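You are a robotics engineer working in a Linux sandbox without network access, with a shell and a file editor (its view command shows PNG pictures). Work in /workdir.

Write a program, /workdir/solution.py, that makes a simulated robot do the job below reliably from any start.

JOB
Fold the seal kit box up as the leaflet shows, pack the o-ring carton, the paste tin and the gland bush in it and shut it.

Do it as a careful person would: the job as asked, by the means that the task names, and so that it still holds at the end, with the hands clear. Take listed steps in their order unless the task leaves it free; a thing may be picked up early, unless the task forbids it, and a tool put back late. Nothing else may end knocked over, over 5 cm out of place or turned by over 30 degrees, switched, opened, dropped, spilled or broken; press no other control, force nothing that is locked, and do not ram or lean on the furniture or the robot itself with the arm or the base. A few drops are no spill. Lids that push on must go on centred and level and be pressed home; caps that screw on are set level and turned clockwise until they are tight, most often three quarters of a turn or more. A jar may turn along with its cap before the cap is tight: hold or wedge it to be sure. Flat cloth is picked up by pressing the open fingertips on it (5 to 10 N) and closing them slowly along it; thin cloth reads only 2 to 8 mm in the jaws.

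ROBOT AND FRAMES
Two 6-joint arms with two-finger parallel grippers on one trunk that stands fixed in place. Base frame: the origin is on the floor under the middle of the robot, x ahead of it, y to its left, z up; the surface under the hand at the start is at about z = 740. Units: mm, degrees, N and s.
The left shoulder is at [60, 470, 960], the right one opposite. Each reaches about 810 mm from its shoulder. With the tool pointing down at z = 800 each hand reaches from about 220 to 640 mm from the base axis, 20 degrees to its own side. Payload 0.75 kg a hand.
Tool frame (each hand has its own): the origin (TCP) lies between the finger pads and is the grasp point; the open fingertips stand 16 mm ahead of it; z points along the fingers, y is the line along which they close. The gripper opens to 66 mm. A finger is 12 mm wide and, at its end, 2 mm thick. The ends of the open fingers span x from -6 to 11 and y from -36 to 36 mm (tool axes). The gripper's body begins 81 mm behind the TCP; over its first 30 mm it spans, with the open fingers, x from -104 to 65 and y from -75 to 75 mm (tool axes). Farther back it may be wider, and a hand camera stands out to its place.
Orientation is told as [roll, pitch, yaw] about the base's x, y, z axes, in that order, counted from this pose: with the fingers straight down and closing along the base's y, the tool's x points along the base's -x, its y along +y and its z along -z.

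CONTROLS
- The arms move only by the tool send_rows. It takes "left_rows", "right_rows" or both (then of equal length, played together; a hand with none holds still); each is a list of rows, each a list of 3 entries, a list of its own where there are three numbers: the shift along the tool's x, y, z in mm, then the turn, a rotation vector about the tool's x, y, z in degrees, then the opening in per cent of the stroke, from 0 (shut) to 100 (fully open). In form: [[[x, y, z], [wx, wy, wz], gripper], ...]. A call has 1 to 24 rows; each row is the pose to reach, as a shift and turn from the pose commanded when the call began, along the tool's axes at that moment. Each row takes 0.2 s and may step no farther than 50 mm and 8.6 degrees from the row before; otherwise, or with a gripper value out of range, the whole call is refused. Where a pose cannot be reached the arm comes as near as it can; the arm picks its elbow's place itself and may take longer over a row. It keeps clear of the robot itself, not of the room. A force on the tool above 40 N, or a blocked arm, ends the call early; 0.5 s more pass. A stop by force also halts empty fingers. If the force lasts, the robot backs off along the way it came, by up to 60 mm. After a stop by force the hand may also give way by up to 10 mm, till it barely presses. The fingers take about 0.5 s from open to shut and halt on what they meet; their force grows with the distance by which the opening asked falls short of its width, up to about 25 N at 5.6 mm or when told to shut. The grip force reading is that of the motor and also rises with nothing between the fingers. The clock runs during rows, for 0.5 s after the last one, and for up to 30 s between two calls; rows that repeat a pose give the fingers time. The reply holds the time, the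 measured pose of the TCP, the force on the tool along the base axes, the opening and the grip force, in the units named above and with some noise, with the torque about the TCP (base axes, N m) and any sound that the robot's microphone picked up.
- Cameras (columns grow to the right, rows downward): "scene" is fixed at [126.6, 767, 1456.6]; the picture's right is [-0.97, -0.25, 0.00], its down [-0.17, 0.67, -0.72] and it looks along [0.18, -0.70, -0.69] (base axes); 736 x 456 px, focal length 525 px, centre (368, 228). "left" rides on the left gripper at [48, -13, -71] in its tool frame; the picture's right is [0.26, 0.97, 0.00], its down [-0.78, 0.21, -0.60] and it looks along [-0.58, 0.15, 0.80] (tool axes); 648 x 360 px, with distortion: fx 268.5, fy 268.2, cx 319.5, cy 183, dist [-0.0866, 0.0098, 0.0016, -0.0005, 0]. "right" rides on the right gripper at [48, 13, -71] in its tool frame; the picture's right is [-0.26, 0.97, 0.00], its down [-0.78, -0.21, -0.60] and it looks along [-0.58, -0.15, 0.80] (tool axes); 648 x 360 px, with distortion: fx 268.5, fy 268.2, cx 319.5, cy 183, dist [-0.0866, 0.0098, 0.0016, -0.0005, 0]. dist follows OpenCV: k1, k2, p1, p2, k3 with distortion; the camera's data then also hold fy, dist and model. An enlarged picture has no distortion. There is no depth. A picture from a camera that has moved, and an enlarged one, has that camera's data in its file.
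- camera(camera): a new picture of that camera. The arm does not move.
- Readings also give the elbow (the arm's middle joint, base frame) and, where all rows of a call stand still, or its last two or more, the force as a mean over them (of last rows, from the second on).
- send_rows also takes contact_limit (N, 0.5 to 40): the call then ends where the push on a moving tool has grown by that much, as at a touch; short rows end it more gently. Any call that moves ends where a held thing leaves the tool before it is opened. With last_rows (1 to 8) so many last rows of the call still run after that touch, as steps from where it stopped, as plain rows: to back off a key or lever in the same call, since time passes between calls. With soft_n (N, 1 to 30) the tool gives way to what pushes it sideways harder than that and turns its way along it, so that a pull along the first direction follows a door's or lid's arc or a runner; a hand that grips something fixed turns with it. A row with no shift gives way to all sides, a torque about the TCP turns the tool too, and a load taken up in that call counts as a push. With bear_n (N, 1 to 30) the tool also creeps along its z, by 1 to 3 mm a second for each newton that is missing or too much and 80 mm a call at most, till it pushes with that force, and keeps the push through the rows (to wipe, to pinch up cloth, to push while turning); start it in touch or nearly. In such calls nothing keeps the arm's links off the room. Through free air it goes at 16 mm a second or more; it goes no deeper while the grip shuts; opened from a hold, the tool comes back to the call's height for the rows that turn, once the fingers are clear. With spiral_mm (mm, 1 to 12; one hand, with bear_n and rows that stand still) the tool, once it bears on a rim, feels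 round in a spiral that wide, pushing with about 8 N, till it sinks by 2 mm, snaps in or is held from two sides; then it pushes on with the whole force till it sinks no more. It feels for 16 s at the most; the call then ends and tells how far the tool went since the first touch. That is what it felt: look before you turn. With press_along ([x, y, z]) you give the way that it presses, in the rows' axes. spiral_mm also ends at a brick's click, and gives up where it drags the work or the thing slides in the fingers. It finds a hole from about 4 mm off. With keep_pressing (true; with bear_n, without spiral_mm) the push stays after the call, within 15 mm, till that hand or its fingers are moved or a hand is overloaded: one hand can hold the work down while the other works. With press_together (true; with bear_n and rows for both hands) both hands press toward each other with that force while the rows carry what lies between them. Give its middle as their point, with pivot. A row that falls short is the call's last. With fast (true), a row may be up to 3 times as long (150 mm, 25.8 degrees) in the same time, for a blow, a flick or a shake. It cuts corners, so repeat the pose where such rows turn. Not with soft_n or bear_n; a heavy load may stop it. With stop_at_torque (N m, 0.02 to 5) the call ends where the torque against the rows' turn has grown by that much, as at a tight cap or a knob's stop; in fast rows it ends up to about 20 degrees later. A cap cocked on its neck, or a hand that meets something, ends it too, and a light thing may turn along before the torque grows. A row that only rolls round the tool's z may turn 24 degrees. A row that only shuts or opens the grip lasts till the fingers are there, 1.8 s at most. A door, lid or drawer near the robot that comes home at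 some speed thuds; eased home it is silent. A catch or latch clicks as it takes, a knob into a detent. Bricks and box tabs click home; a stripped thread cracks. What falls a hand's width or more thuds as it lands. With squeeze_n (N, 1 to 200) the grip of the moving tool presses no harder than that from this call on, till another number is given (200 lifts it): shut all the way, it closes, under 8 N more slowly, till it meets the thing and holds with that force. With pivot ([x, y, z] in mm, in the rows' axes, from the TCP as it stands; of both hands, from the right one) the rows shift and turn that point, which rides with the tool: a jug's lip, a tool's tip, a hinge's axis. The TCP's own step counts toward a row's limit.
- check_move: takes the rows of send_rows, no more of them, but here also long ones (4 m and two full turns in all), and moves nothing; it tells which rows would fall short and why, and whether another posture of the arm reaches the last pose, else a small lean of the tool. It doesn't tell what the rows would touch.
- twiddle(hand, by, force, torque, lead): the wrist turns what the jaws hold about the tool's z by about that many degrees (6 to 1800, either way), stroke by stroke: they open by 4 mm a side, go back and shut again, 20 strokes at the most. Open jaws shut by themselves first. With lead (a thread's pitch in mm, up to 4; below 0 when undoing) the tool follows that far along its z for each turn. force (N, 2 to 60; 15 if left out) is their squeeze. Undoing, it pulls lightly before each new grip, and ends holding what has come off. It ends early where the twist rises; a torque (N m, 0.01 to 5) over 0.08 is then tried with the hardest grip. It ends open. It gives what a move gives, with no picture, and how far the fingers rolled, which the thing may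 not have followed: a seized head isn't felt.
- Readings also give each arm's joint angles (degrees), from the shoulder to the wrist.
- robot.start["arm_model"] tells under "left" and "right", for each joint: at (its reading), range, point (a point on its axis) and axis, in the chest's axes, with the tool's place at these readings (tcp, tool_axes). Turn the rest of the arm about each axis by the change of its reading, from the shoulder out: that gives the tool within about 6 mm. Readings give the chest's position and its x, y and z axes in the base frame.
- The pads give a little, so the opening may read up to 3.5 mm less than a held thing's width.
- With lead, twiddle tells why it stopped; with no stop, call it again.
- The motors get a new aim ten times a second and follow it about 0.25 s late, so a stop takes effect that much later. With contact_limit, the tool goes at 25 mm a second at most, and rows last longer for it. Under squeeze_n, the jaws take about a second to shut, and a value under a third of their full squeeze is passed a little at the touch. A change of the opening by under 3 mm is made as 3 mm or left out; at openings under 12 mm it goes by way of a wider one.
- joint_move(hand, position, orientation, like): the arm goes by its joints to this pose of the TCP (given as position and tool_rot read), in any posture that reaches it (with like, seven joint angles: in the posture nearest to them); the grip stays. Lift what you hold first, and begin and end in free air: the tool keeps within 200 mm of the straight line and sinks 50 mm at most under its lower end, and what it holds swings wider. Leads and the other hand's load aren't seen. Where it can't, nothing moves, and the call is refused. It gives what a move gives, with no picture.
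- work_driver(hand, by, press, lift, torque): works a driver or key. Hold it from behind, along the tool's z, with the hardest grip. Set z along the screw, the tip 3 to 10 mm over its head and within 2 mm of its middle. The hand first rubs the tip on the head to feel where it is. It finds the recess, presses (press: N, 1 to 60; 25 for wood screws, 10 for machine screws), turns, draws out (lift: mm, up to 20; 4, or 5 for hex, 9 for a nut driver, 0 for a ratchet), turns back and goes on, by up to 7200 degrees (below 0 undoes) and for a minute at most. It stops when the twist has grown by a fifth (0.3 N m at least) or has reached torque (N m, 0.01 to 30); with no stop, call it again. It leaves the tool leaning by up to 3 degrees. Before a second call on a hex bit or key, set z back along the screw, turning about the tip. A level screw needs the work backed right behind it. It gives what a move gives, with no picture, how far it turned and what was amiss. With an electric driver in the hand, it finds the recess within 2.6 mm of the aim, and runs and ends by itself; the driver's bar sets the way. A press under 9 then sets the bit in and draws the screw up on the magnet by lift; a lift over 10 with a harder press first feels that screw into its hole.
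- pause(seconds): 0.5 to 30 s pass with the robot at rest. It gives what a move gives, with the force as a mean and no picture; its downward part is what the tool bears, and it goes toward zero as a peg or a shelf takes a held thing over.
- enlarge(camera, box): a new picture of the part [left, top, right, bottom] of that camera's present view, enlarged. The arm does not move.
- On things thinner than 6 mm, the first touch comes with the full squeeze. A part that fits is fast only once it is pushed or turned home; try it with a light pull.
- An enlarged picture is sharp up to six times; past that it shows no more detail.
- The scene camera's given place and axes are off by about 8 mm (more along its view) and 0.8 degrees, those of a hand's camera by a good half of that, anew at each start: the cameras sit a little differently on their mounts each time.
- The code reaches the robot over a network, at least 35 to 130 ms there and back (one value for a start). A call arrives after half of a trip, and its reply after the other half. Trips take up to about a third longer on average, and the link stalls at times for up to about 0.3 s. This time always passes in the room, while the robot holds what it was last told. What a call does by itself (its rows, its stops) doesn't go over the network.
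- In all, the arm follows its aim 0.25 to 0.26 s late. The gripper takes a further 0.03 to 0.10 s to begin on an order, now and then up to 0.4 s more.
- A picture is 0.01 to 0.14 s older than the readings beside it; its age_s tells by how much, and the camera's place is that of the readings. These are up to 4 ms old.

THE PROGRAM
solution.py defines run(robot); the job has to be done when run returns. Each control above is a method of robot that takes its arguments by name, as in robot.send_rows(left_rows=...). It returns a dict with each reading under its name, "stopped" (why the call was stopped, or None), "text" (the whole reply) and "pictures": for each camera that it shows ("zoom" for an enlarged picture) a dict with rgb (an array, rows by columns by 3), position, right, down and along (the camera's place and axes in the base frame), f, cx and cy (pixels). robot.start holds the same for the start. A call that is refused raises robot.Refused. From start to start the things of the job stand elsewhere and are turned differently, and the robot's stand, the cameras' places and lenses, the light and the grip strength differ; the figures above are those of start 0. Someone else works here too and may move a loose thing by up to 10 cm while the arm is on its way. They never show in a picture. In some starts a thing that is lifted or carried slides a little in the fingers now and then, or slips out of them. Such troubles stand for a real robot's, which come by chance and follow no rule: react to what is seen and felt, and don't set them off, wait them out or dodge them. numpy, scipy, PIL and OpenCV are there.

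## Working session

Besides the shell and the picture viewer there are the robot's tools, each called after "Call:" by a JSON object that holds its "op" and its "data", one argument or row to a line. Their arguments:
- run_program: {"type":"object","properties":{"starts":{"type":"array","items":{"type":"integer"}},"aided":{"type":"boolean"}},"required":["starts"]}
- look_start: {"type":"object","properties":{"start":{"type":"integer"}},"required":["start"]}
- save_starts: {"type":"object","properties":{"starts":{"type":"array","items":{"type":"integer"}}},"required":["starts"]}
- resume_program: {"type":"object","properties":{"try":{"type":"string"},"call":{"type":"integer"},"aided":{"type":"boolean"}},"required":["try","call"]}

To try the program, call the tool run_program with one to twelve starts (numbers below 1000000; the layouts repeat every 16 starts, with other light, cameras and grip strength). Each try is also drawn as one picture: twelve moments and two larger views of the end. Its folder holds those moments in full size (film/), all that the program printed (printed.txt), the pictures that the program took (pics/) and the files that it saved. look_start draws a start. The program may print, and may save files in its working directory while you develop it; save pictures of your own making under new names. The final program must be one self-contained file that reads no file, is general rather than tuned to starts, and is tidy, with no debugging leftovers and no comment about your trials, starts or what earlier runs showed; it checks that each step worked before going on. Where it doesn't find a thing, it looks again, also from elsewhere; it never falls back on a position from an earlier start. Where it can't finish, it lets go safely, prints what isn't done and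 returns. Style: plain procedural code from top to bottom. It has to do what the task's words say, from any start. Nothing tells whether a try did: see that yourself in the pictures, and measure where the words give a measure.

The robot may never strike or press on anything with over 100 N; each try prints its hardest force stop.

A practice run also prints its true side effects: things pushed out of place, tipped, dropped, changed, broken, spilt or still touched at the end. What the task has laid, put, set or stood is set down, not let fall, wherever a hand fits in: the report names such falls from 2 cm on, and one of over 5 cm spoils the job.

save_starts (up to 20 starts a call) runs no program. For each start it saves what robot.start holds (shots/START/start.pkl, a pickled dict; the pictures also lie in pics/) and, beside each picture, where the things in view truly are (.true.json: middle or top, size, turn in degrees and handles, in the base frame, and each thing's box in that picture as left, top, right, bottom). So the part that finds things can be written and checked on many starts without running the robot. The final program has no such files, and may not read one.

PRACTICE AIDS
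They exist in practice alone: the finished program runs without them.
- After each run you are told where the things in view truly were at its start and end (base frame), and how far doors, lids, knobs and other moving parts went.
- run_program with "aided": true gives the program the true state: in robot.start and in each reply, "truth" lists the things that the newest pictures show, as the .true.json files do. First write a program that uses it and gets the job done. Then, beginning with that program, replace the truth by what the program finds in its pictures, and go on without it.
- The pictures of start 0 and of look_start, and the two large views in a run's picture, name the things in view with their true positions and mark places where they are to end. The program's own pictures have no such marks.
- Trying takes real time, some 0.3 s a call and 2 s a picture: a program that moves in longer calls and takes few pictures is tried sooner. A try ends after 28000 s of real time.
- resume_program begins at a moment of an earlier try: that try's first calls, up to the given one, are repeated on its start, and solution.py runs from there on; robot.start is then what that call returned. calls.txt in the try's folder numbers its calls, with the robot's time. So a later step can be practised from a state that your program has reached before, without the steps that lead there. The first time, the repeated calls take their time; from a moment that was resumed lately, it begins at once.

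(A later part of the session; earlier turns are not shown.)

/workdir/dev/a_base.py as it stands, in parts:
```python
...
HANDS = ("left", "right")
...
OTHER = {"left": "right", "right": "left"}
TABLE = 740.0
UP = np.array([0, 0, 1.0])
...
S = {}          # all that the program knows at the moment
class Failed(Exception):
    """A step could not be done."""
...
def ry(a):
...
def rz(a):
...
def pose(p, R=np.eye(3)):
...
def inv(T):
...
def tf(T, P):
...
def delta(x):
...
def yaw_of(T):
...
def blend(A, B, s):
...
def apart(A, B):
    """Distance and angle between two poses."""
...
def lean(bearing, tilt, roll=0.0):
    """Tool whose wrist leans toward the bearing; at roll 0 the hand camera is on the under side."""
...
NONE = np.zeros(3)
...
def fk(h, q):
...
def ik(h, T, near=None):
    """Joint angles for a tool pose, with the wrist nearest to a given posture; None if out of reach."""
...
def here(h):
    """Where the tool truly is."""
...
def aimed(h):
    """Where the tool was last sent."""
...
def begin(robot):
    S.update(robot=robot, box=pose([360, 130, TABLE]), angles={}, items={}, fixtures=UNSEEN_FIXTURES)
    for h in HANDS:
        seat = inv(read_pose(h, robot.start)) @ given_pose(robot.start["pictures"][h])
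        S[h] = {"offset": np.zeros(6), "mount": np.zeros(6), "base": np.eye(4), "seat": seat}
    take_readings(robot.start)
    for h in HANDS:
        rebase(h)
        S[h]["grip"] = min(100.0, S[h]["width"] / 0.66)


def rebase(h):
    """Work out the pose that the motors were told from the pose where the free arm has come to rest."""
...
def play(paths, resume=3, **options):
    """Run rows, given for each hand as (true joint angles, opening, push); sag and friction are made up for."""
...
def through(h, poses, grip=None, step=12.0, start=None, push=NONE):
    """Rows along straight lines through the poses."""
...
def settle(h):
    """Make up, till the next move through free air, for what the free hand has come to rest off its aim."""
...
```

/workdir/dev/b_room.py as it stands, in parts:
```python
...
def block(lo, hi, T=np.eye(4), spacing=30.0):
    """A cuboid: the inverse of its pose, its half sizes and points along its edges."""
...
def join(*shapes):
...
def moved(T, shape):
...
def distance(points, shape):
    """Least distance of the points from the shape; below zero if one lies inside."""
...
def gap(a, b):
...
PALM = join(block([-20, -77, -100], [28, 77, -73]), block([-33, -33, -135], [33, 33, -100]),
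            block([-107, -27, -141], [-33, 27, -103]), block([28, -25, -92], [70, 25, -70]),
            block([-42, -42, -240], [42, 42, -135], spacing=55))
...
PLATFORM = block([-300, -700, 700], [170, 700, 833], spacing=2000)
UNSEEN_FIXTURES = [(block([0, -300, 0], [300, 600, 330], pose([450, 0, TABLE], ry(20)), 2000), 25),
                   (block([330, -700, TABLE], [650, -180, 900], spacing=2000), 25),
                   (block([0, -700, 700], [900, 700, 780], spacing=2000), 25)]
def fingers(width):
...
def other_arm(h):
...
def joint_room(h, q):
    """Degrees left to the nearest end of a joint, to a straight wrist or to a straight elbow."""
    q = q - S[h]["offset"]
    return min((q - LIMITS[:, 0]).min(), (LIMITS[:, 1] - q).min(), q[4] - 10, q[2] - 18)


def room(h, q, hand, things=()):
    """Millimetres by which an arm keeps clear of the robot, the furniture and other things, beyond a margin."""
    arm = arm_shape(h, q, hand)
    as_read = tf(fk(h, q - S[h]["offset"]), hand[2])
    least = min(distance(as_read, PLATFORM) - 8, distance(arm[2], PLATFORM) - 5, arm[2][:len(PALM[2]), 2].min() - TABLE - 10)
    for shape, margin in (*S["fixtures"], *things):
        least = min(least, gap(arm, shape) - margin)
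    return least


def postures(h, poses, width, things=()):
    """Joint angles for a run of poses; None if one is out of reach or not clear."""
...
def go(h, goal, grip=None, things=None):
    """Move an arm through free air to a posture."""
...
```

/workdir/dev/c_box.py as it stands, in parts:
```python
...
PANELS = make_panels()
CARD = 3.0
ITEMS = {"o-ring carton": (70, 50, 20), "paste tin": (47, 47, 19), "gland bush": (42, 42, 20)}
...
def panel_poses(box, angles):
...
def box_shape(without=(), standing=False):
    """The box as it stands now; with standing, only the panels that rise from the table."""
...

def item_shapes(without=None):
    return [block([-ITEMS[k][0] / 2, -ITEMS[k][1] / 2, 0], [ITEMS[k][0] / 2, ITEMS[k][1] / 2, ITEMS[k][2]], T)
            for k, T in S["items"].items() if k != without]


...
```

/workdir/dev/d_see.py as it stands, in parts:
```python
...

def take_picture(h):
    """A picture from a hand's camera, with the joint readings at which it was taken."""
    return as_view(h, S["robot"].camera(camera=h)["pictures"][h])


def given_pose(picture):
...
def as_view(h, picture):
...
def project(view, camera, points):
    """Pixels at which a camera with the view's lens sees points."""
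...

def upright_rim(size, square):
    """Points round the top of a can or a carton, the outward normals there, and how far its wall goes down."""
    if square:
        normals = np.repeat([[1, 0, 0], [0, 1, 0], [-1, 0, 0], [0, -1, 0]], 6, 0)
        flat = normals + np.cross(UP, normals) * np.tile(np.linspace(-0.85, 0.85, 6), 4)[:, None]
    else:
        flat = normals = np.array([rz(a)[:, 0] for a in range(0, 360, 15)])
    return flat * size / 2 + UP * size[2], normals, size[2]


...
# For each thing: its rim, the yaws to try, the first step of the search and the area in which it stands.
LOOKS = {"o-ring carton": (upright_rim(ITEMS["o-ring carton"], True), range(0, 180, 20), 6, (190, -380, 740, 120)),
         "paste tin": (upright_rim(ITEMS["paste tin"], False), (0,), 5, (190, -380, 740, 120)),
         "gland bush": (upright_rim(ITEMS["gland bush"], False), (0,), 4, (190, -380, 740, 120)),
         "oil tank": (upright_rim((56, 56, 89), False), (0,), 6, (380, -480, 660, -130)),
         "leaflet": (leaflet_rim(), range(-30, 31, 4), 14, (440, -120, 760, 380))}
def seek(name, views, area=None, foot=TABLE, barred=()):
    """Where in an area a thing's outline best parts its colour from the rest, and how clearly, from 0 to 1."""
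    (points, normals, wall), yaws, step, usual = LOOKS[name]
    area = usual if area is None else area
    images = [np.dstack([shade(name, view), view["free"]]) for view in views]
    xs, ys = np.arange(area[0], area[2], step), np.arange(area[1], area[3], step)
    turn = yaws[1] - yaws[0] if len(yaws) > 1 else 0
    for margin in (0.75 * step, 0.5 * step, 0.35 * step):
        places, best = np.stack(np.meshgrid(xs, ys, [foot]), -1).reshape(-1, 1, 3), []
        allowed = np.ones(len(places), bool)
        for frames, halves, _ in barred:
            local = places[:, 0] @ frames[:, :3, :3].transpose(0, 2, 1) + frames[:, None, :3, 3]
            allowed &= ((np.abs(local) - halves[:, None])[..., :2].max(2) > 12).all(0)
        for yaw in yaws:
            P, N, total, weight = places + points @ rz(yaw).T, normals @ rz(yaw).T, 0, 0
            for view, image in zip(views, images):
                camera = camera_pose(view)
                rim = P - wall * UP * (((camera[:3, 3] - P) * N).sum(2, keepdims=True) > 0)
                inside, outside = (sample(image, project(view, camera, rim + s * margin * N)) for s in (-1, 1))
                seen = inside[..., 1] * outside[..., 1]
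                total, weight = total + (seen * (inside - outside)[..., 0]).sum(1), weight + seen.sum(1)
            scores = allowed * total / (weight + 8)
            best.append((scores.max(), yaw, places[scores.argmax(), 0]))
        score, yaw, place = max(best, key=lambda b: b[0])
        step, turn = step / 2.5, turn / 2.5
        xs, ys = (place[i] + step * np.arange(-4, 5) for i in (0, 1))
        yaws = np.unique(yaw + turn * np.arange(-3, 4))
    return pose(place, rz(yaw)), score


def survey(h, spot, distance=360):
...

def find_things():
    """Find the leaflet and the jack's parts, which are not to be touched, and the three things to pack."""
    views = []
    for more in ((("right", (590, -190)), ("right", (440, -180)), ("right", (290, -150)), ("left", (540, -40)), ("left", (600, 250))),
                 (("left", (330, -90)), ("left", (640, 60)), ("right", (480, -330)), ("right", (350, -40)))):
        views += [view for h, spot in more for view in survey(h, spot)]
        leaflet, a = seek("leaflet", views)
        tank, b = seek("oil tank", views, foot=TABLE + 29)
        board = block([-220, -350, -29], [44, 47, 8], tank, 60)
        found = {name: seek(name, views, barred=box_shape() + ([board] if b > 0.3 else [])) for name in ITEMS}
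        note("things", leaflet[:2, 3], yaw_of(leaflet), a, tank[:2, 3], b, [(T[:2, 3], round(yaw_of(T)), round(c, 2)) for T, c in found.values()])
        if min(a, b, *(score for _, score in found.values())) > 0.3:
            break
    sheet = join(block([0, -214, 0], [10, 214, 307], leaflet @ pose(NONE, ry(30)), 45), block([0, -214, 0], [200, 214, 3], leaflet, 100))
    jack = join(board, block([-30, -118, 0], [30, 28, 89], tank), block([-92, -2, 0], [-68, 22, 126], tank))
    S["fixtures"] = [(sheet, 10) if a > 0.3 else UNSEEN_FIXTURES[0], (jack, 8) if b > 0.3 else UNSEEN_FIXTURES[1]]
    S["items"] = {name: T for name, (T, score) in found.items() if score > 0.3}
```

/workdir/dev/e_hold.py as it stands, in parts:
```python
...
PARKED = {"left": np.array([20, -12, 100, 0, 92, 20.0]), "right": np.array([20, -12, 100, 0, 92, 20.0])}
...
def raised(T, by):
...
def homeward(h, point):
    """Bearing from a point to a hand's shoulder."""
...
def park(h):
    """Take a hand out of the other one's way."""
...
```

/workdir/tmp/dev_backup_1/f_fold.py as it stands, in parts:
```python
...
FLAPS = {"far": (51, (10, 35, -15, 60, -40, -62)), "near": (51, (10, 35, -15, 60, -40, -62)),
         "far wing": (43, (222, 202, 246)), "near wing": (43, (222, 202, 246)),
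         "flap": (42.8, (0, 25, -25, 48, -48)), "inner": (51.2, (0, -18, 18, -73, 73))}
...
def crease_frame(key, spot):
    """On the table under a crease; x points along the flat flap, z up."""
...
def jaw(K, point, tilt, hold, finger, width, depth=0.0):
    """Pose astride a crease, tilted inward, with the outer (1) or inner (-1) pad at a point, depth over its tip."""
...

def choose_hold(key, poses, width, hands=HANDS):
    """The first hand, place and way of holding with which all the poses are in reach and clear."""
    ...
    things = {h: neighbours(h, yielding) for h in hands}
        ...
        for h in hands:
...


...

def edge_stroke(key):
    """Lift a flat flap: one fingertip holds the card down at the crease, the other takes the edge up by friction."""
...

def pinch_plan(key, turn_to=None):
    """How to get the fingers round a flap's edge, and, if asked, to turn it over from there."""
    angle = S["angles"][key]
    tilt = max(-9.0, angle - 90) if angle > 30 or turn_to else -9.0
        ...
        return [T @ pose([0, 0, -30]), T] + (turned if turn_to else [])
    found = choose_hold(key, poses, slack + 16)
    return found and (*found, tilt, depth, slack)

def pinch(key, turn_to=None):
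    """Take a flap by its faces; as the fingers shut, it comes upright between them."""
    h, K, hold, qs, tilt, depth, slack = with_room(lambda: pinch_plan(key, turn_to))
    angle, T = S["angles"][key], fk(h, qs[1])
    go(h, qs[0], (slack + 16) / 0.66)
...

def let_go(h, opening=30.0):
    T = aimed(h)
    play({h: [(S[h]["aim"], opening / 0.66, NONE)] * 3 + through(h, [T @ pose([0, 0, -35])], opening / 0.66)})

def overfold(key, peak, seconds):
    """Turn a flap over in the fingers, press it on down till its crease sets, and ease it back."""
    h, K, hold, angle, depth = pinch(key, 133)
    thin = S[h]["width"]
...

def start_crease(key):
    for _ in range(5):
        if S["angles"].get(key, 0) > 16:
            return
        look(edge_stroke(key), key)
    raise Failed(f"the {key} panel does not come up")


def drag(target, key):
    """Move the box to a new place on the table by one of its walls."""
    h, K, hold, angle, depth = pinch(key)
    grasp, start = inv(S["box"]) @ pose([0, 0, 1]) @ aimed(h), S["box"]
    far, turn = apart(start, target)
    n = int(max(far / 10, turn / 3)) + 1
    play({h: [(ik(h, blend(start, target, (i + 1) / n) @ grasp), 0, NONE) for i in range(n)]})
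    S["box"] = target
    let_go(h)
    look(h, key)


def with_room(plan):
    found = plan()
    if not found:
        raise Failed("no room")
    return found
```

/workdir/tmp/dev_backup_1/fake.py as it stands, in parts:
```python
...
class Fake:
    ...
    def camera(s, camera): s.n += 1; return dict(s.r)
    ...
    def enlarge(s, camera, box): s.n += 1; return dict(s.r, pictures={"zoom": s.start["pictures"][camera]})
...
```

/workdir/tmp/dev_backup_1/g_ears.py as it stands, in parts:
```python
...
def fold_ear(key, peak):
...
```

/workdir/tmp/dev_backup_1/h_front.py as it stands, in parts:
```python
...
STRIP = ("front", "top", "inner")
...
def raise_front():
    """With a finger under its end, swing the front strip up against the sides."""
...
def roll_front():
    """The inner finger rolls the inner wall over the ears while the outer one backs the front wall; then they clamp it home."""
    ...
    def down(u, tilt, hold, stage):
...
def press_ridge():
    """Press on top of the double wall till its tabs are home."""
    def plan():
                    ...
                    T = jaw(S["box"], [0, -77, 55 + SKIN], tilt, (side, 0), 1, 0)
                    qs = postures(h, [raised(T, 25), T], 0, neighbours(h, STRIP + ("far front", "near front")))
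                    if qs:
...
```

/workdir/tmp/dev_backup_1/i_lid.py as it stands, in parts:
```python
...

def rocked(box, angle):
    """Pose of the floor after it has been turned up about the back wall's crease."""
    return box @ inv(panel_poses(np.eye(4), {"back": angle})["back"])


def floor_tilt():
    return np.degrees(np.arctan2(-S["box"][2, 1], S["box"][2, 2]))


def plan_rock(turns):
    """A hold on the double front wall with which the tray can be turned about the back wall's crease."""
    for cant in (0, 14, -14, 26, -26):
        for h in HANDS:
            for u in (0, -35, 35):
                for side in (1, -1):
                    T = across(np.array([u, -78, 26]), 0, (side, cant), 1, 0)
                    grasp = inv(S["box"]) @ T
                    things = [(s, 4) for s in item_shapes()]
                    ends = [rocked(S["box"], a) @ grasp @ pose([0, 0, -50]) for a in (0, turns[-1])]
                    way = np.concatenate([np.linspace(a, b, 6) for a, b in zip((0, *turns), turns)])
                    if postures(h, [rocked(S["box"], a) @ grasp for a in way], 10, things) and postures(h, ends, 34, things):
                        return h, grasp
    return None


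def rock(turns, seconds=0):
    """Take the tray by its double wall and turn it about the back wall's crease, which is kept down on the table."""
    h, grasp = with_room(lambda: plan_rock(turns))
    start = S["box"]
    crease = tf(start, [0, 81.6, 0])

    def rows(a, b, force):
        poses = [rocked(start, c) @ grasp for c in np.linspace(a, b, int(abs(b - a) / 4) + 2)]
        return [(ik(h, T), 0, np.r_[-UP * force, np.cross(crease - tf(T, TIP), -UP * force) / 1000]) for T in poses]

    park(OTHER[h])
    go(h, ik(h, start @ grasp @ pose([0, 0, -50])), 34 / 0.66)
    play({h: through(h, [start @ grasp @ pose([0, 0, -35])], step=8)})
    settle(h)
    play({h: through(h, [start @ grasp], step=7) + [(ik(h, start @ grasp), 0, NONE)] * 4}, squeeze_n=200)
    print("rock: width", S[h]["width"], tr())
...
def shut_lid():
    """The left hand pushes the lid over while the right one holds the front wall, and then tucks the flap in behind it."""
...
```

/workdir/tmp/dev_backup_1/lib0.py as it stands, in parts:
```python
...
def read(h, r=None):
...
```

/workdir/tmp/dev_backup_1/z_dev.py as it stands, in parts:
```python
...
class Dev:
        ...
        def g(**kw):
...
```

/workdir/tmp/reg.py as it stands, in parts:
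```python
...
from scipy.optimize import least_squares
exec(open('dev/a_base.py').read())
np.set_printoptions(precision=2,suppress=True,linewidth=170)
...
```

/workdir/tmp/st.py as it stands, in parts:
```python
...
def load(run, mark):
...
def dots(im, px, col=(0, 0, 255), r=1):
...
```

```bash
cd /workdir; python3 - <<'E'
s=open('dev/d_see.py').read()
s=s.replace('''def upright_rim(size, square):''','''def upright_rim(size, wall, square=False):''').replace("normals, size[2]\n","normals, wall\n")
s=s.replace('upright_rim(ITEMS["o-ring carton"], True)','upright_rim(ITEMS["o-ring carton"], 20, True)').replace('upright_rim(ITEMS["paste tin"], False)','upright_rim(ITEMS["paste tin"], 7)').replace('upright_rim(ITEMS["gland bush"], False)','upright_rim(ITEMS["gland bush"], 20)').replace('upright_rim((56, 56, 89), False)','upright_rim((56, 56, 89), 89)')
s=s.replace('''def take_picture(h):
    """A picture from a hand's camera, with the joint readings at which it was taken."""
    return as_view(h, S["robot"].camera(camera=h)["pictures"][h])
''','''def take_picture(h, points=None):
    """A picture from a hand's camera; with points, the part of it that shows them, enlarged."""
    if points is None:
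        return as_view(h, S["robot"].camera(camera=h)["pictures"][h])
    lens = S["robot"].start["pictures"][h]
    pixels = project(lens, here(h) @ delta(S[h]["mount"]) @ S[h]["seat"], points)
    size = np.array(lens["rgb"].shape[1::-1])
    half = size * np.clip(((np.ptp(pixels, axis=0) + 16) / size).max(), 0.3, 0.7) / 2
    middle = np.clip((pixels.min(0) + pixels.max(0)) / 2, half, size - half)
    return as_view(h, S["robot"].enlarge(camera=h, box=[int(v) for v in (*(middle - half), *(middle + half))])["pictures"]["zoom"])
''')
s=s.replace('''    S["items"] = {name''','''    S["left end"] = box_shape()[0][2][:, 1].max()
    S["items"] = {name''')
open('dev/d_see.py','w').write(s)

s=open('dev/b_room.py').read()
s=s.replace('''q[4] - 10, q[2] - 18)''','''q[4] - 10, q[2] - 18) - S["spare"]''')
s=s.replace('''    least = min(distance(as_read, PLATFORM) - 8, distance(arm[2], PLATFORM) - 5, arm[2][:len(PALM[2]), 2].min() - TABLE - 10)
    for shape, margin in (*S["fixtures"], *things):
        least = min(least, gap(arm, shape) - margin)
    return least''','''    least = min(distance(as_read, PLATFORM) - 8, distance(arm[2], PLATFORM) - 5, *(gap(arm, s) - m for s, m in S["fixtures"]))
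    return min(least - S["spare"], arm[2][:len(PALM[2]), 2].min() - TABLE - 10, *(gap(arm, s) - m for s, m in things))''')
open('dev/b_room.py','w').write(s)

s=open('dev/a_base.py').read()
s=s.replace("angles={}, items={}, fixtures=UNSEEN_FIXTURES)","angles=dict.fromkeys(PANELS, 0.0), items={}, fixtures=UNSEEN_FIXTURES, spare=0)")
open('dev/a_base.py','w').write(s)

s=open('dev/f_fold.py').read()
i,j=s.index("def choose_hold"),s.index("def edge_stroke")
s=s[:i]+'''def choose_hold(key, poses, width, suits=lambda h, K, qs: True):
    """The first hand, place and way of holding with which all the poses are in reach and clear."""
    yielding = (key, "far front ear", "near front ear") if key == "inner" else (key,)
    things = neighbours(yielding)
    for cant in (0, 14, -14, 26, -26):
        for h in HANDS:
            for spot in FLAPS[key][1]:
                K = crease_frame(key, spot)
                for hold in ((1, cant), (-1, cant)):
                    qs = postures(h, poses(K, hold), width, things)
                    if qs and suits(h, K, qs):
                        return h, K, hold, qs
    return None


def on_bench(h, K, qs):
    """Whether the card can be pressed down at a place."""
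    return K[0, 3] > 235 + S["spare"] and K[1, 3] < S["left end"] - 10 - S["spare"]


def plan_stroke(key):
    width = FLAPS[key][0] + 10.5

    def poses(K, hold):
        return [jaw(K, [-3.5, 0, z], t, (hold[0], hold[1] * max(t, 0) / 45), -1, width)
                for z, t in ((32, -3), (5, -3), (5, 9), (5, 21), (5, 33), (5, 45), (36, 45))]
    return choose_hold(key, poses, width, on_bench)


'''+s[j:]
s=s.replace('''def pinch_plan(key, turn_to=None):
    """How to get the fingers round a flap's edge, and, if asked, to turn it over from there."""''','''def plan_pinch(key, turn_to=None, suits=on_bench):
    """How to get the fingers round a flap's edge, and, if asked, to turn it over from there."""''').replace("found = choose_hold(key, poses, slack + 16)","found = choose_hold(key, poses, slack + 16, suits)")
s=s.replace('''def pinch(key, turn_to=None):
    """Take a flap by its faces; as the fingers shut, it comes upright between them."""
    h, K, hold, qs, tilt, depth, slack = with_room(lambda: pinch_plan(key, turn_to))
''','''def pinch(key, plan):
    """Take a flap by its faces; as the fingers shut, it comes upright between them."""
    h, K, hold, qs, tilt, depth, slack = plan
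''').replace("h, K, hold, angle, depth = pinch(key, 133)","h, K, hold, angle, depth = pinch(key, with_room(lambda: plan_pinch(key, 133)))")
i=s.index("def start_crease")
s=s[:i]+'''def start_crease(key):
    for _ in range(9):
        if S["angles"][key] > 16:
            return
        look(edge_stroke(key), key)
    raise Failed(f"the {key} panel does not come up")


def fold_flap(key, peak, least):
    """Fold a side, a wing or the tuck flap till it stays up by itself."""
    for _ in range(4):
        start_crease(key)
        look(overfold(key, peak, 18), key)
        short = least - S["angles"][key]
        if short <= 0:
            return
        peak = min(160, peak + 4 + 1.5 * short * (short < 20))
    raise Failed(f"the {key} panel does not stay up")


# ---------------------------------------------------------------- moving the box to where the hands can work

def footing():
    """Where the floor lies, or would lie if the tray were let down."""
    return rocked(S["box"], -floor_tilt())


def slides(target, count):
    """The moves, step by step, that take the box to a new place on the bench."""
    start = footing()
    return [blend(start, target, (i + 1) / count) @ inv(start) for i in range(count)]


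def way_is_clear(target):
    """Whether the box can slide to a place without touching anything."""
    things = [(s, 14) for s in item_shapes(loose=True)] + S["fixtures"]
    whole, standing = box_shape()[0], box_shape(standing=True)[0]

    def clear(M):
        return np.array([gap(moved(M, whole), s) - m for s, m in things] + [tf(M, whole[2])[:, 0].min() - 110, tf(M, standing[2])[:, 0].min() - 185])
    moves, least = slides(target, 10), np.minimum(clear(np.eye(4)) - 1.5, 0)
    return (clear(moves[-1]) >= 0).all() and all((clear(M) >= least).all() for M in moves[:-1])


def plan_drag(target):
    """A wall by which a hand can take the box to a new place."""
    def suits(h, K, qs):
        T, moves = fk(h, qs[1]), slides(target, 4)
        return postures(h, [M @ T for M in moves] + [moves[-1] @ T @ pose([0, 0, -35])], 30, [(s, 4) for s in item_shapes(loose=True)])
    for key in ("far wing", "near wing", "far", "near") if floor_tilt() > 5 else ("far", "near"):
        plan = 72 < S["angles"][key] < 105 and plan_pinch(key, None, suits)
        if plan:
            return key, plan
    return None


def drag(target, key, plan):
    h = pinch(key, plan)[0]
    far, turn = apart(footing(), target)
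    T, moves = raised(aimed(h), 1), slides(target, int(max(far / 10, turn / 3)) + 1)
    if 0.8 < S[h]["width"] < 9:
        play({h: through(h, [M @ T for M in moves])})
        shift_box(moves[-1] @ S["box"])
    let_go(h)
    look(h, key)


def find_place(plan, wish):
    """The place nearest to the wished one to which the box can be dragged and at which a step can be planned."""
    start, now, tries = S["box"], footing(), 0
    grid = np.stack(np.meshgrid(np.arange(-150, 151, 15), np.arange(-220, 221, 20), np.arange(-42, 43, 6)), -1).reshape(-1, 3)
    places = grid[np.linalg.norm(grid * [1, 1, 3], axis=1).argsort()] + wish
    for x, y, yaw in places[(np.abs(places - [370, 110, 5]) < [100, 170, 40]).all(1)]:
        target = pose([x, y, TABLE], rz(yaw))
        if tries < 400 and way_is_clear(target):
            tries, S["spare"] = tries + 1, 4
            shift_box(target @ inv(now) @ start)
            found = plan()
            shift_box(start)
            S["spare"] = 0
            found = found and plan_drag(target)
            if found:
                return target, *found
    return None


def with_room(plan):
    """The plan for a step; first the box is moved, if there is no such plan where it lies or a better place is wished."""
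    wish = S.pop("wish", None)
    for _ in range(4):
        found, now = plan(), footing()
        if found and wish is None:
            return found
        place = find_place(plan, [*now[:2, 3], yaw_of(now)] if wish is None else wish)
        if found and (not place or (np.array(apart(now, place[0])) < [25, 6]).all()):
            return found
        if not place:
            break
        note("drag to", place[0][:2, 3], round(yaw_of(place[0])), "by", place[1], place[2][0], place[2][2])
        drag(*place)
        wish = None
    raise Failed("there is no place on the bench where the hands can do the next step")
'''
s=s.replace('S["angles"].get(key, 0)','S["angles"][key]')
open('dev/f_fold.py','w').write(s)

s=open('dev/c_box.py').read()
i=s.index("def item_shapes")
s=s[:i]+'''def rocked(box, angle):
    """Pose of the floor after it has been turned up about the back wall's crease."""
    return box @ inv(panel_poses(np.eye(4), {"back": angle})["back"])


def floor_tilt():
    return np.degrees(np.arctan2(-S["box"][2, 1], S["box"][2, 2]))


def in_tray(T):
    return (np.abs(tf(inv(S["box"]), T[:3, 3])[:2]) < 80).all() and S["angles"]["top"] > 80


def shift_box(box):
    """Take the box, with what lies in it, to be at another pose."""
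    S["items"] = {name: box @ inv(S["box"]) @ T if in_tray(T) else T for name, T in S["items"].items()}
    S["box"] = box


def item_shape(name):
    x, y, z = np.array(ITEMS[name]) / [2, 2, 1]
    if x != y:
        return block([-x, -y, 0], [x, y, z], spacing=12)
    return join(*(block([-0.93 * x, -0.39 * y, 0], [0.93 * x, 0.39 * y, z], pose(NONE, rz(a))) for a in (0, 45, 90, 135)))


ITEM_SHAPES = {name: item_shape(name) for name in ITEMS}


def item_shapes(without=None, loose=False):
    """The things to pack; with loose, only those outside the tray."""
    shapes = [moved(T, ITEM_SHAPES[name]) for name, T in S["items"].items() if name != without and not (loose and in_tray(T))]
    return [join(*shapes)] if shapes else []


def surroundings(h):
    """All that a hand has to keep clear of on its way, with a margin for each."""
    return [(other_arm(h), 20)] + [(s, 10) for s in box_shape() + item_shapes()]


def neighbours(without=()):
    """All that a hand has to keep clear of while it works on some panels."""
    return [(s, 2) for s in box_shape(without, True)] + [(s, 4) for s in item_shapes()]
'''
open('dev/c_box.py','w').write(s)
s=open('dev/i_lid.py').read()
i,j=s.index("def rocked"),s.index("def plan_rock")
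s=s[:i]+s[j:]
open('dev/i_lid.py','w').write(s)
s=open('dev/h_front.py').read()
s=s.replace('neighbours(h, STRIP','neighbours(STRIP')
open('dev/h_front.py','w').write(s)
E
cat > dev/j_pack.py <<'E'


# ---------------------------------------------------------------- packing

# For each thing: the squeeze that it is held with, and where in the tray it may go.
PACKING = {"o-ring carton": (7, [(u, v) for u in (-34, -42, -26) for v in (4, 20, -12, 32)]),
           "paste tin": (12, [(u, v) for u in (36, 44, 28) for v in (32, 38, 24)]),
           "gland bush": (12, [(u, v) for u in (36, 44, 28, 16, 0, -20) for v in (-26, -34, -18)])}
SLACK = 9           # how much wider than a thing the fingers open in the tray


def item_grasp(T, R):
    """Tool pose with the fingertips on both sides of a thing, just over what it stands on."""
    return pose(T[:3, 3] + UP * (10 + 5 * abs(R[2, 0])) - R @ [4.5, 0, 10], R)


def carry_poses(A, B):
    """From a grasp up, over the tray's walls and down to another."""
    high = [pose(T[:3, 3] - T[:3, 2] * (TABLE + 85 - T[2, 3]) / -T[2, 2], T[:3, :3]) for T in (A, B)]
    return [A, *(blend(*high, s) for s in np.linspace(0, 1, 7)), B]


def plan_packing(name):
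    """A hand, and its poses from the thing to a free place in the tray, with the most room for the fingers there."""
    start, width = S["items"][name], ITEMS[name][1]
    around = box_shape() + item_shapes(name)
    things, fingers_open = [(s, 3) for s in around], join(*fingers(width + SLACK))
    square = ITEMS[name][0] != width
    for h in HANDS[::-1]:
        for tilt in (0, 14, 26, 36):
            for roll in (0, 180):
                bearings = yaw_of(start) + np.array([0, 180]) if square else homeward(h, start[:3, 3]) + np.array([0, 30, -30, 60, -60, 90, -90])
                picks = [(b, T) for b in bearings for T in [item_grasp(start, lean(b, tilt, roll))] if postures(h, [T, T @ pose([0, 0, -40])], 66, things)]
                places = []
                for spot in PACKING[name][1] if picks else ():
                    for bearing in yaw_of(S["box"]) + np.arange(0, 360, 15):
                        end = pose(tf(S["box"], [*spot, CARD]), rz(bearing))
                        T, body = item_grasp(end, lean(bearing, tilt, roll)), moved(end, ITEM_SHAPES[name])
                        q = ik(h, T)
                        if q is not None and joint_room(h, q) > 3 and (np.abs(tf(inv(S["box"]), body[2])[:, :2] - [0, 2]) < [71, 61]).all():
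                            places.append((min(gap(join(moved(T, fingers_open), body), s) for s in around), end, T))
                for clear, end, T in sorted(places, key=lambda p: -p[0])[:25]:
                    for _, A in picks if clear > (4 if tilt < 30 else 2.5) else ():
                        if postures(h, carry_poses(A, T), width + SLACK, [(s, 2) for s in around]):
                            return h, carry_poses(A, T), end
    return None


def find_item(name):
    """Look for a thing where it was last seen, then all over the bench; tell whether it was found."""
    last, views = S["items"].pop(name, pose([420, -130, TABLE])), []
    spots = [last[:2, 3], last[:2, 3], (300, -140), (450, -150), (590, -150), (450, 20), S["box"][:2, 3], (300, 20)]
    for i, spot in enumerate(spots):
        views += survey("left" if i == 1 or spot[1] > 0 and i else "right", spot, 280 if i < 2 else 340)
        barred = [S["fixtures"][1][0]] + item_shapes()
        area = np.r_[last[:2, 3] - 25, last[:2, 3] + 25] if i == 0 else (190, -380, 740, 330)
        T, score = seek(name, views, area, barred=barred) if views else (None, 0)
        note("item", name, i, T if T is None else T[:2, 3], score)
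        if score > (0.5 if i < 3 else 0.35):
            S["items"][name] = raised(T, CARD * in_tray(T))
            return True
    return False


def is_packed(name):
    """Whether a thing lies on the tray's floor, clear of where the wings and the tuck flap go."""
    body = moved(inv(S["box"]) @ S["items"][name], ITEM_SHAPES[name])
    return (np.abs(body[2][:, :2] - [0, 4]) < [75, 69]).all()


def move_item(name):
    """Take a thing and set it down in the tray."""
    h, poses, end = with_room(lambda: plan_packing(name))
    width = ITEMS[name][1]
    park(OTHER[h])
    go(h, ik(h, poses[0] @ pose([0, 0, -60])), 100)
    start = S["items"][name]
    T, score = seek(name, [take_picture(h)], np.r_[start[:2, 3] - 20, start[:2, 3] + 20], start[2, 3])
    note("over", name, T[:2, 3] - start[:2, 3], score)
    if score < 0.3 or apart(T, start)[0] > 5:
        return
    play({h: through(h, [poses[0] @ pose([0, 0, -28])], step=8)})
    settle(h)
    play({h: through(h, poses[:1], step=6)})
    play({h: [(S[h]["aim"], 0, NONE)] * 8}, resume=0, squeeze_n=PACKING[name][0])
    note("grasp", name, S[h]["width"])
    held = abs(S[h]["width"] - width + 1) < 5
    for leg in (poses[1:2], poses[2:-1], [poses[-1] @ pose([0, 0, -26])], poses[-1:]):
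        if held and leg[0] is poses[-1]:
            settle(h)
        held = held and play({h: through(h, leg, step=6 if len(leg) == 1 else 14)}, resume=0) and S[h]["width"] > width - 8
    note("carried", held, S[h]["width"])
    if held:
        S["items"][name] = end
    let_go(h, width + SLACK - 1, 70)


def pack(name):
    for _ in range(6):
        if not find_item(name):
            raise Failed(f"the {name} was not found")
        if is_packed(name):
            return
        move_item(name)
        look("right", "floor")
    raise Failed(f"the {name} could not be packed")
E
python3 - <<'E'
s=open('/workdir/dev/f_fold.py').read()
s=s.replace('''def let_go(h, opening=30.0):
    T = aimed(h)
    play({h: [(S[h]["aim"], opening / 0.66, NONE)] * 3 + through(h, [T @ pose([0, 0, -35])], opening / 0.66)})''','''def let_go(h, opening=30.0, back=35.0):
    T = aimed(h)
    play({h: [(S[h]["aim"], opening / 0.66, NONE)] * 4 + through(h, [T @ pose([0, 0, -back])], opening / 0.66)})''')
open('/workdir/dev/f_fold.py','w').write(s)
E
cat > dev/k_job.py <<'E'


# ---------------------------------------------------------------- the job

EARS = ("far back ear", "near back ear", "far front ear", "near front ear")


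def fold_sides():
    fold_flap("far", 148, 85)
    mark("far")
    S["wish"] = (395, 200, 3)
    fold_flap("near", 148, 85)


def fold_ears():
    S["wish"] = (370, 210, 5)
    for key in EARS:
        peak = 148
        for _ in range(4):
            look(fold_ear(key, peak), key)
            short = 80 - S["angles"][key]
            if short <= 0:
                break
            peak = min(162, peak + 4 + 1.5 * short * (short < 20))
        else:
            raise Failed(f"the {key} does not stay in")


def fold_front():
    start_crease("inner")
    mark("started")
    raise_front()
    look("right", "front")
    mark("raised")
    S["wish"] = (345, 60, 20)
    roll_front()
    look("right", "inner")
    mark("rolled")
    look(press_ridge(), "inner")


def fold_back():
    S["wish"] = (390, 70, 3)
    look(rock((96, 56), 20), "back")
    mark("rocked")
    for key, peak, least in (("far wing", 150, 83), ("near wing", 150, 83), ("flap", 138, 74)):
        fold_flap(key, peak, least)
        mark(key)
    look(rock((-floor_tilt(),)), "back")


def pack_all():
    for name in ITEMS:
        pack(name)
        mark(name)


def shut_box():
    shut_lid()
    look("left", "lid")


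STEPS = (find_blank, find_things, fold_sides, fold_ears, fold_front, fold_back, pack_all, shut_box)
E
cat > tmp/sim.py <<'E'
"""Planning only: runs the job on a layout with ideal arms and an ideal box."""
exec(open('/workdir/tmp/st.py').read())
import json, time
LEAF=json.load(open("/workdir/tmp/leaf.json"))
def nothing(*a,**k): pass
mark=show=snap=nothing; tr=lambda:""; _p=print; print=nothing; LOG=[]
def note(*a):
    if a[0]=="drag to": LOG.append(f"[{S['step']}>{a[1].astype(int).tolist()},{a[2]}]")
def follow(targets,resume,**k):
    for h in targets:
        S[h]["q"]=S[h]["aim"]; S[h]["width"]=max(S.get("thick",2),S[h]["grip"]*.66)
        if joint_room(h,S[h]["q"])<-4: LOG.append(f"!JOINT{h[0]}:{S['step']}")
    return True
take_readings=nothing
class R:
    def pause(s,seconds): pass
def look(h,key):
    for o in (h,OTHER[h]): park(o)
    a=S["angles"]
    if key=="inner" and a["front"]<10: a.update(inner=19,top=1)
    elif key=="front": a.update(front=55,top=9,inner=22)
    elif key=="inner": a.update({"front":90,"top":90,"inner":89,"far":90,"near":90,"far front ear":90,"near front ear":90})
    elif key in FLAPS: a[key]=22 if a[key]<16 else max(a[key],87)
    elif key=="back" and floor_tilt()>5: S["box"]=rocked(footing(),37); a["back"]=37
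    elif "ear" in key: a[key]=87
def find_item(name): return True
take_picture=nothing
def seek(name,*a,**k): S["thick"]=ITEMS[name][1]; return S["items"][name],1
_lg=let_go
def let_go(*a): S["thick"]=2; _lg(*a)
for f in ("edge_stroke","overfold","fold_ear","raise_front","roll_front","press_ridge","rock","move_item","shut_lid"):
    def wrap(g,f=f):
        def w(*a): S["step"]=f[:6]+(":"+"".join(x[0] for x in a[0].split()) if a and isinstance(a[0],str) else ""); return g(*a)
        return w
    globals()[f]=wrap(globals()[f])
def setup(st):
    S.clear(); r=R(); r.start=pickle.load(open(f'/workdir/shots/{st}/start.pkl','rb')); S["robot"]=r
    S.update(robot=r,angles=dict.fromkeys(PANELS,0.0),spare=0,step="")
    for h in HANDS: S[h]=dict(offset=np.zeros(6),base=np.eye(4),q=PARKED[h],width=66,grip=100,force=NONE); rebase(h)
    th={t["name"]:t for c in ("scene","left","right") for t in json.load(open(f"/workdir/shots/{st}/pics/000_{c}.true.json"))["things"]}
    P=lambda t:pose([*t["centre"][:2],740],rz(t["yaw"]))
    S["box"]=P(th["seal kit box"]); S["items"]={k:P(th[k]) for k in ITEMS}
    S["fixtures"]=fixture_shapes(pose([*LEAF[str(st)][:2],740],rz(LEAF[str(st)][2])),pose(np.array(th["jack ram"]["centre"])*[1,1,0]+[80,-10,769])); S["left end"]=box_shape()[0][2][:,1].max()
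if __name__=="__main__":
  for st in map(int,sys.argv[1:]):
    setup(st); LOG.clear(); t=time.time()
    try:
        for step in STEPS[2:]: step()
        res="ok"
    except Failed as e:
        res=f"FAIL {S['step']} {e} at {footing()[:2,3]} {yaw_of(footing()):.0f}"; pickle.dump({k:v for k,v in S.items() if k!="robot"},open(f"/workdir/tmp/fail{st}.pkl","wb"))
    _p(st,res,f"{time.time()-t:.0f}s"," ".join(LOG),flush=True)
E
python3 - <<'E'
s=open('/workdir/dev/d_see.py').read()
s=s.replace('''def find_things():''','''def fixture_shapes(leaflet, tank):
    """The leaflet's stand, and the board with the jack's parts, each with a margin."""
    sheet = join(block([0, -214, 0], [10, 214, 307], leaflet @ pose(NONE, ry(30)), 45), block([0, -214, 0], [200, 214, 3], leaflet, 100))
    jack = join(block([-220, -350, -29], [44, 47, 8], tank, 60), block([-30, -118, 0], [30, 28, 89], tank), block([-92, -2, 0], [-68, 22, 126], tank))
    return [(sheet, 10), (jack, 8)]


def find_things():''')
i,j=s.index("        board = block([-220"),s.index("        note(\"things\"")
s=s[:i]+'''        shapes = fixture_shapes(leaflet, tank)
        found = {name: seek(name, views, barred=box_shape() + ([shapes[1][0]] if b > 0.3 else [])) for name in ITEMS}
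'''+s[j:]
i,j=s.index("    sheet = join(block([0, -214, 0], [10, 214, 307], leaflet @ pose(NONE, ry(30)), 45), block([0, -214, 0], [200, 214, 3], leaflet, 100))\n    jack = join(board"),s.index('    S["left end"]')
s=s[:i]+'''    S["fixtures"] = [shape if score > 0.3 else unseen for shape, score, unseen in zip(shapes, (a, b), UNSEEN_FIXTURES)]
'''+s[j:]
open('/workdir/dev/d_see.py','w').write(s)
E
cat > tmp/t.py <<'E'
exec(open('/workdir/tmp/st.py').read())
import json
out={}; ims=[]
for st in range(16):
    d=pickle.load(open(f'/workdir/shots/{st}/start.pkl','rb')); v=d["pictures"]["scene"]; v["free"]=np.ones(v["rgb"].shape[:2],bool)
    camera_pose=given_pose; v["free"]=v["rgb"].max(2)>70
    T,sc=seek("leaflet",[v]); out[st]=[*T[:2,3].round(),round(yaw_of(T))]; print(st,out[st],round(sc,2))
    im=v["rgb"].copy(); dots(im,project(v,given_pose(v),tf(T,LOOKS["leaflet"][0][0])),(255,0,0),4); ims.append(im)
json.dump(out,open("/workdir/tmp/leaf.json","w")); sheet(ims,4,size=(368,228))
E
timeout 550 python3 tmp/t.py
```

```text
0 [np.float64(622.0), np.float64(70.0), 5] 0.73
1 [np.float64(565.0), np.float64(272.0), -5] 0.52
2 [np.float64(625.0), np.float64(250.0), -1] 0.75
3 [np.float64(668.0), np.float64(33.0), -3] 0.73
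4 [np.float64(516.0), np.float64(140.0), 2] 0.66
5 [np.float64(608.0), np.float64(226.0), -4] 0.73
6 [np.float64(510.0), np.float64(90.0), -12] 0.54
7 [np.float64(634.0), np.float64(303.0), 3] 0.75
8 [np.float64(521.0), np.float64(186.0), 8] 0.53
9 [np.float64(591.0), np.float64(236.0), 0] 0.76
10 [np.float64(572.0), np.float64(216.0), 4] 0.61
11 [np.float64(652.0), np.float64(-5.0), 6] 0.58
12 [np.float64(633.0), np.float64(-6.0), 2] 0.71
13 [np.float64(544.0), np.float64(196.0), -4] 0.71
14 [np.float64(644.0), np.float64(280.0), -6] 0.73
15 [np.float64(588.0), np.float64(132.0), 1] 0.16
```

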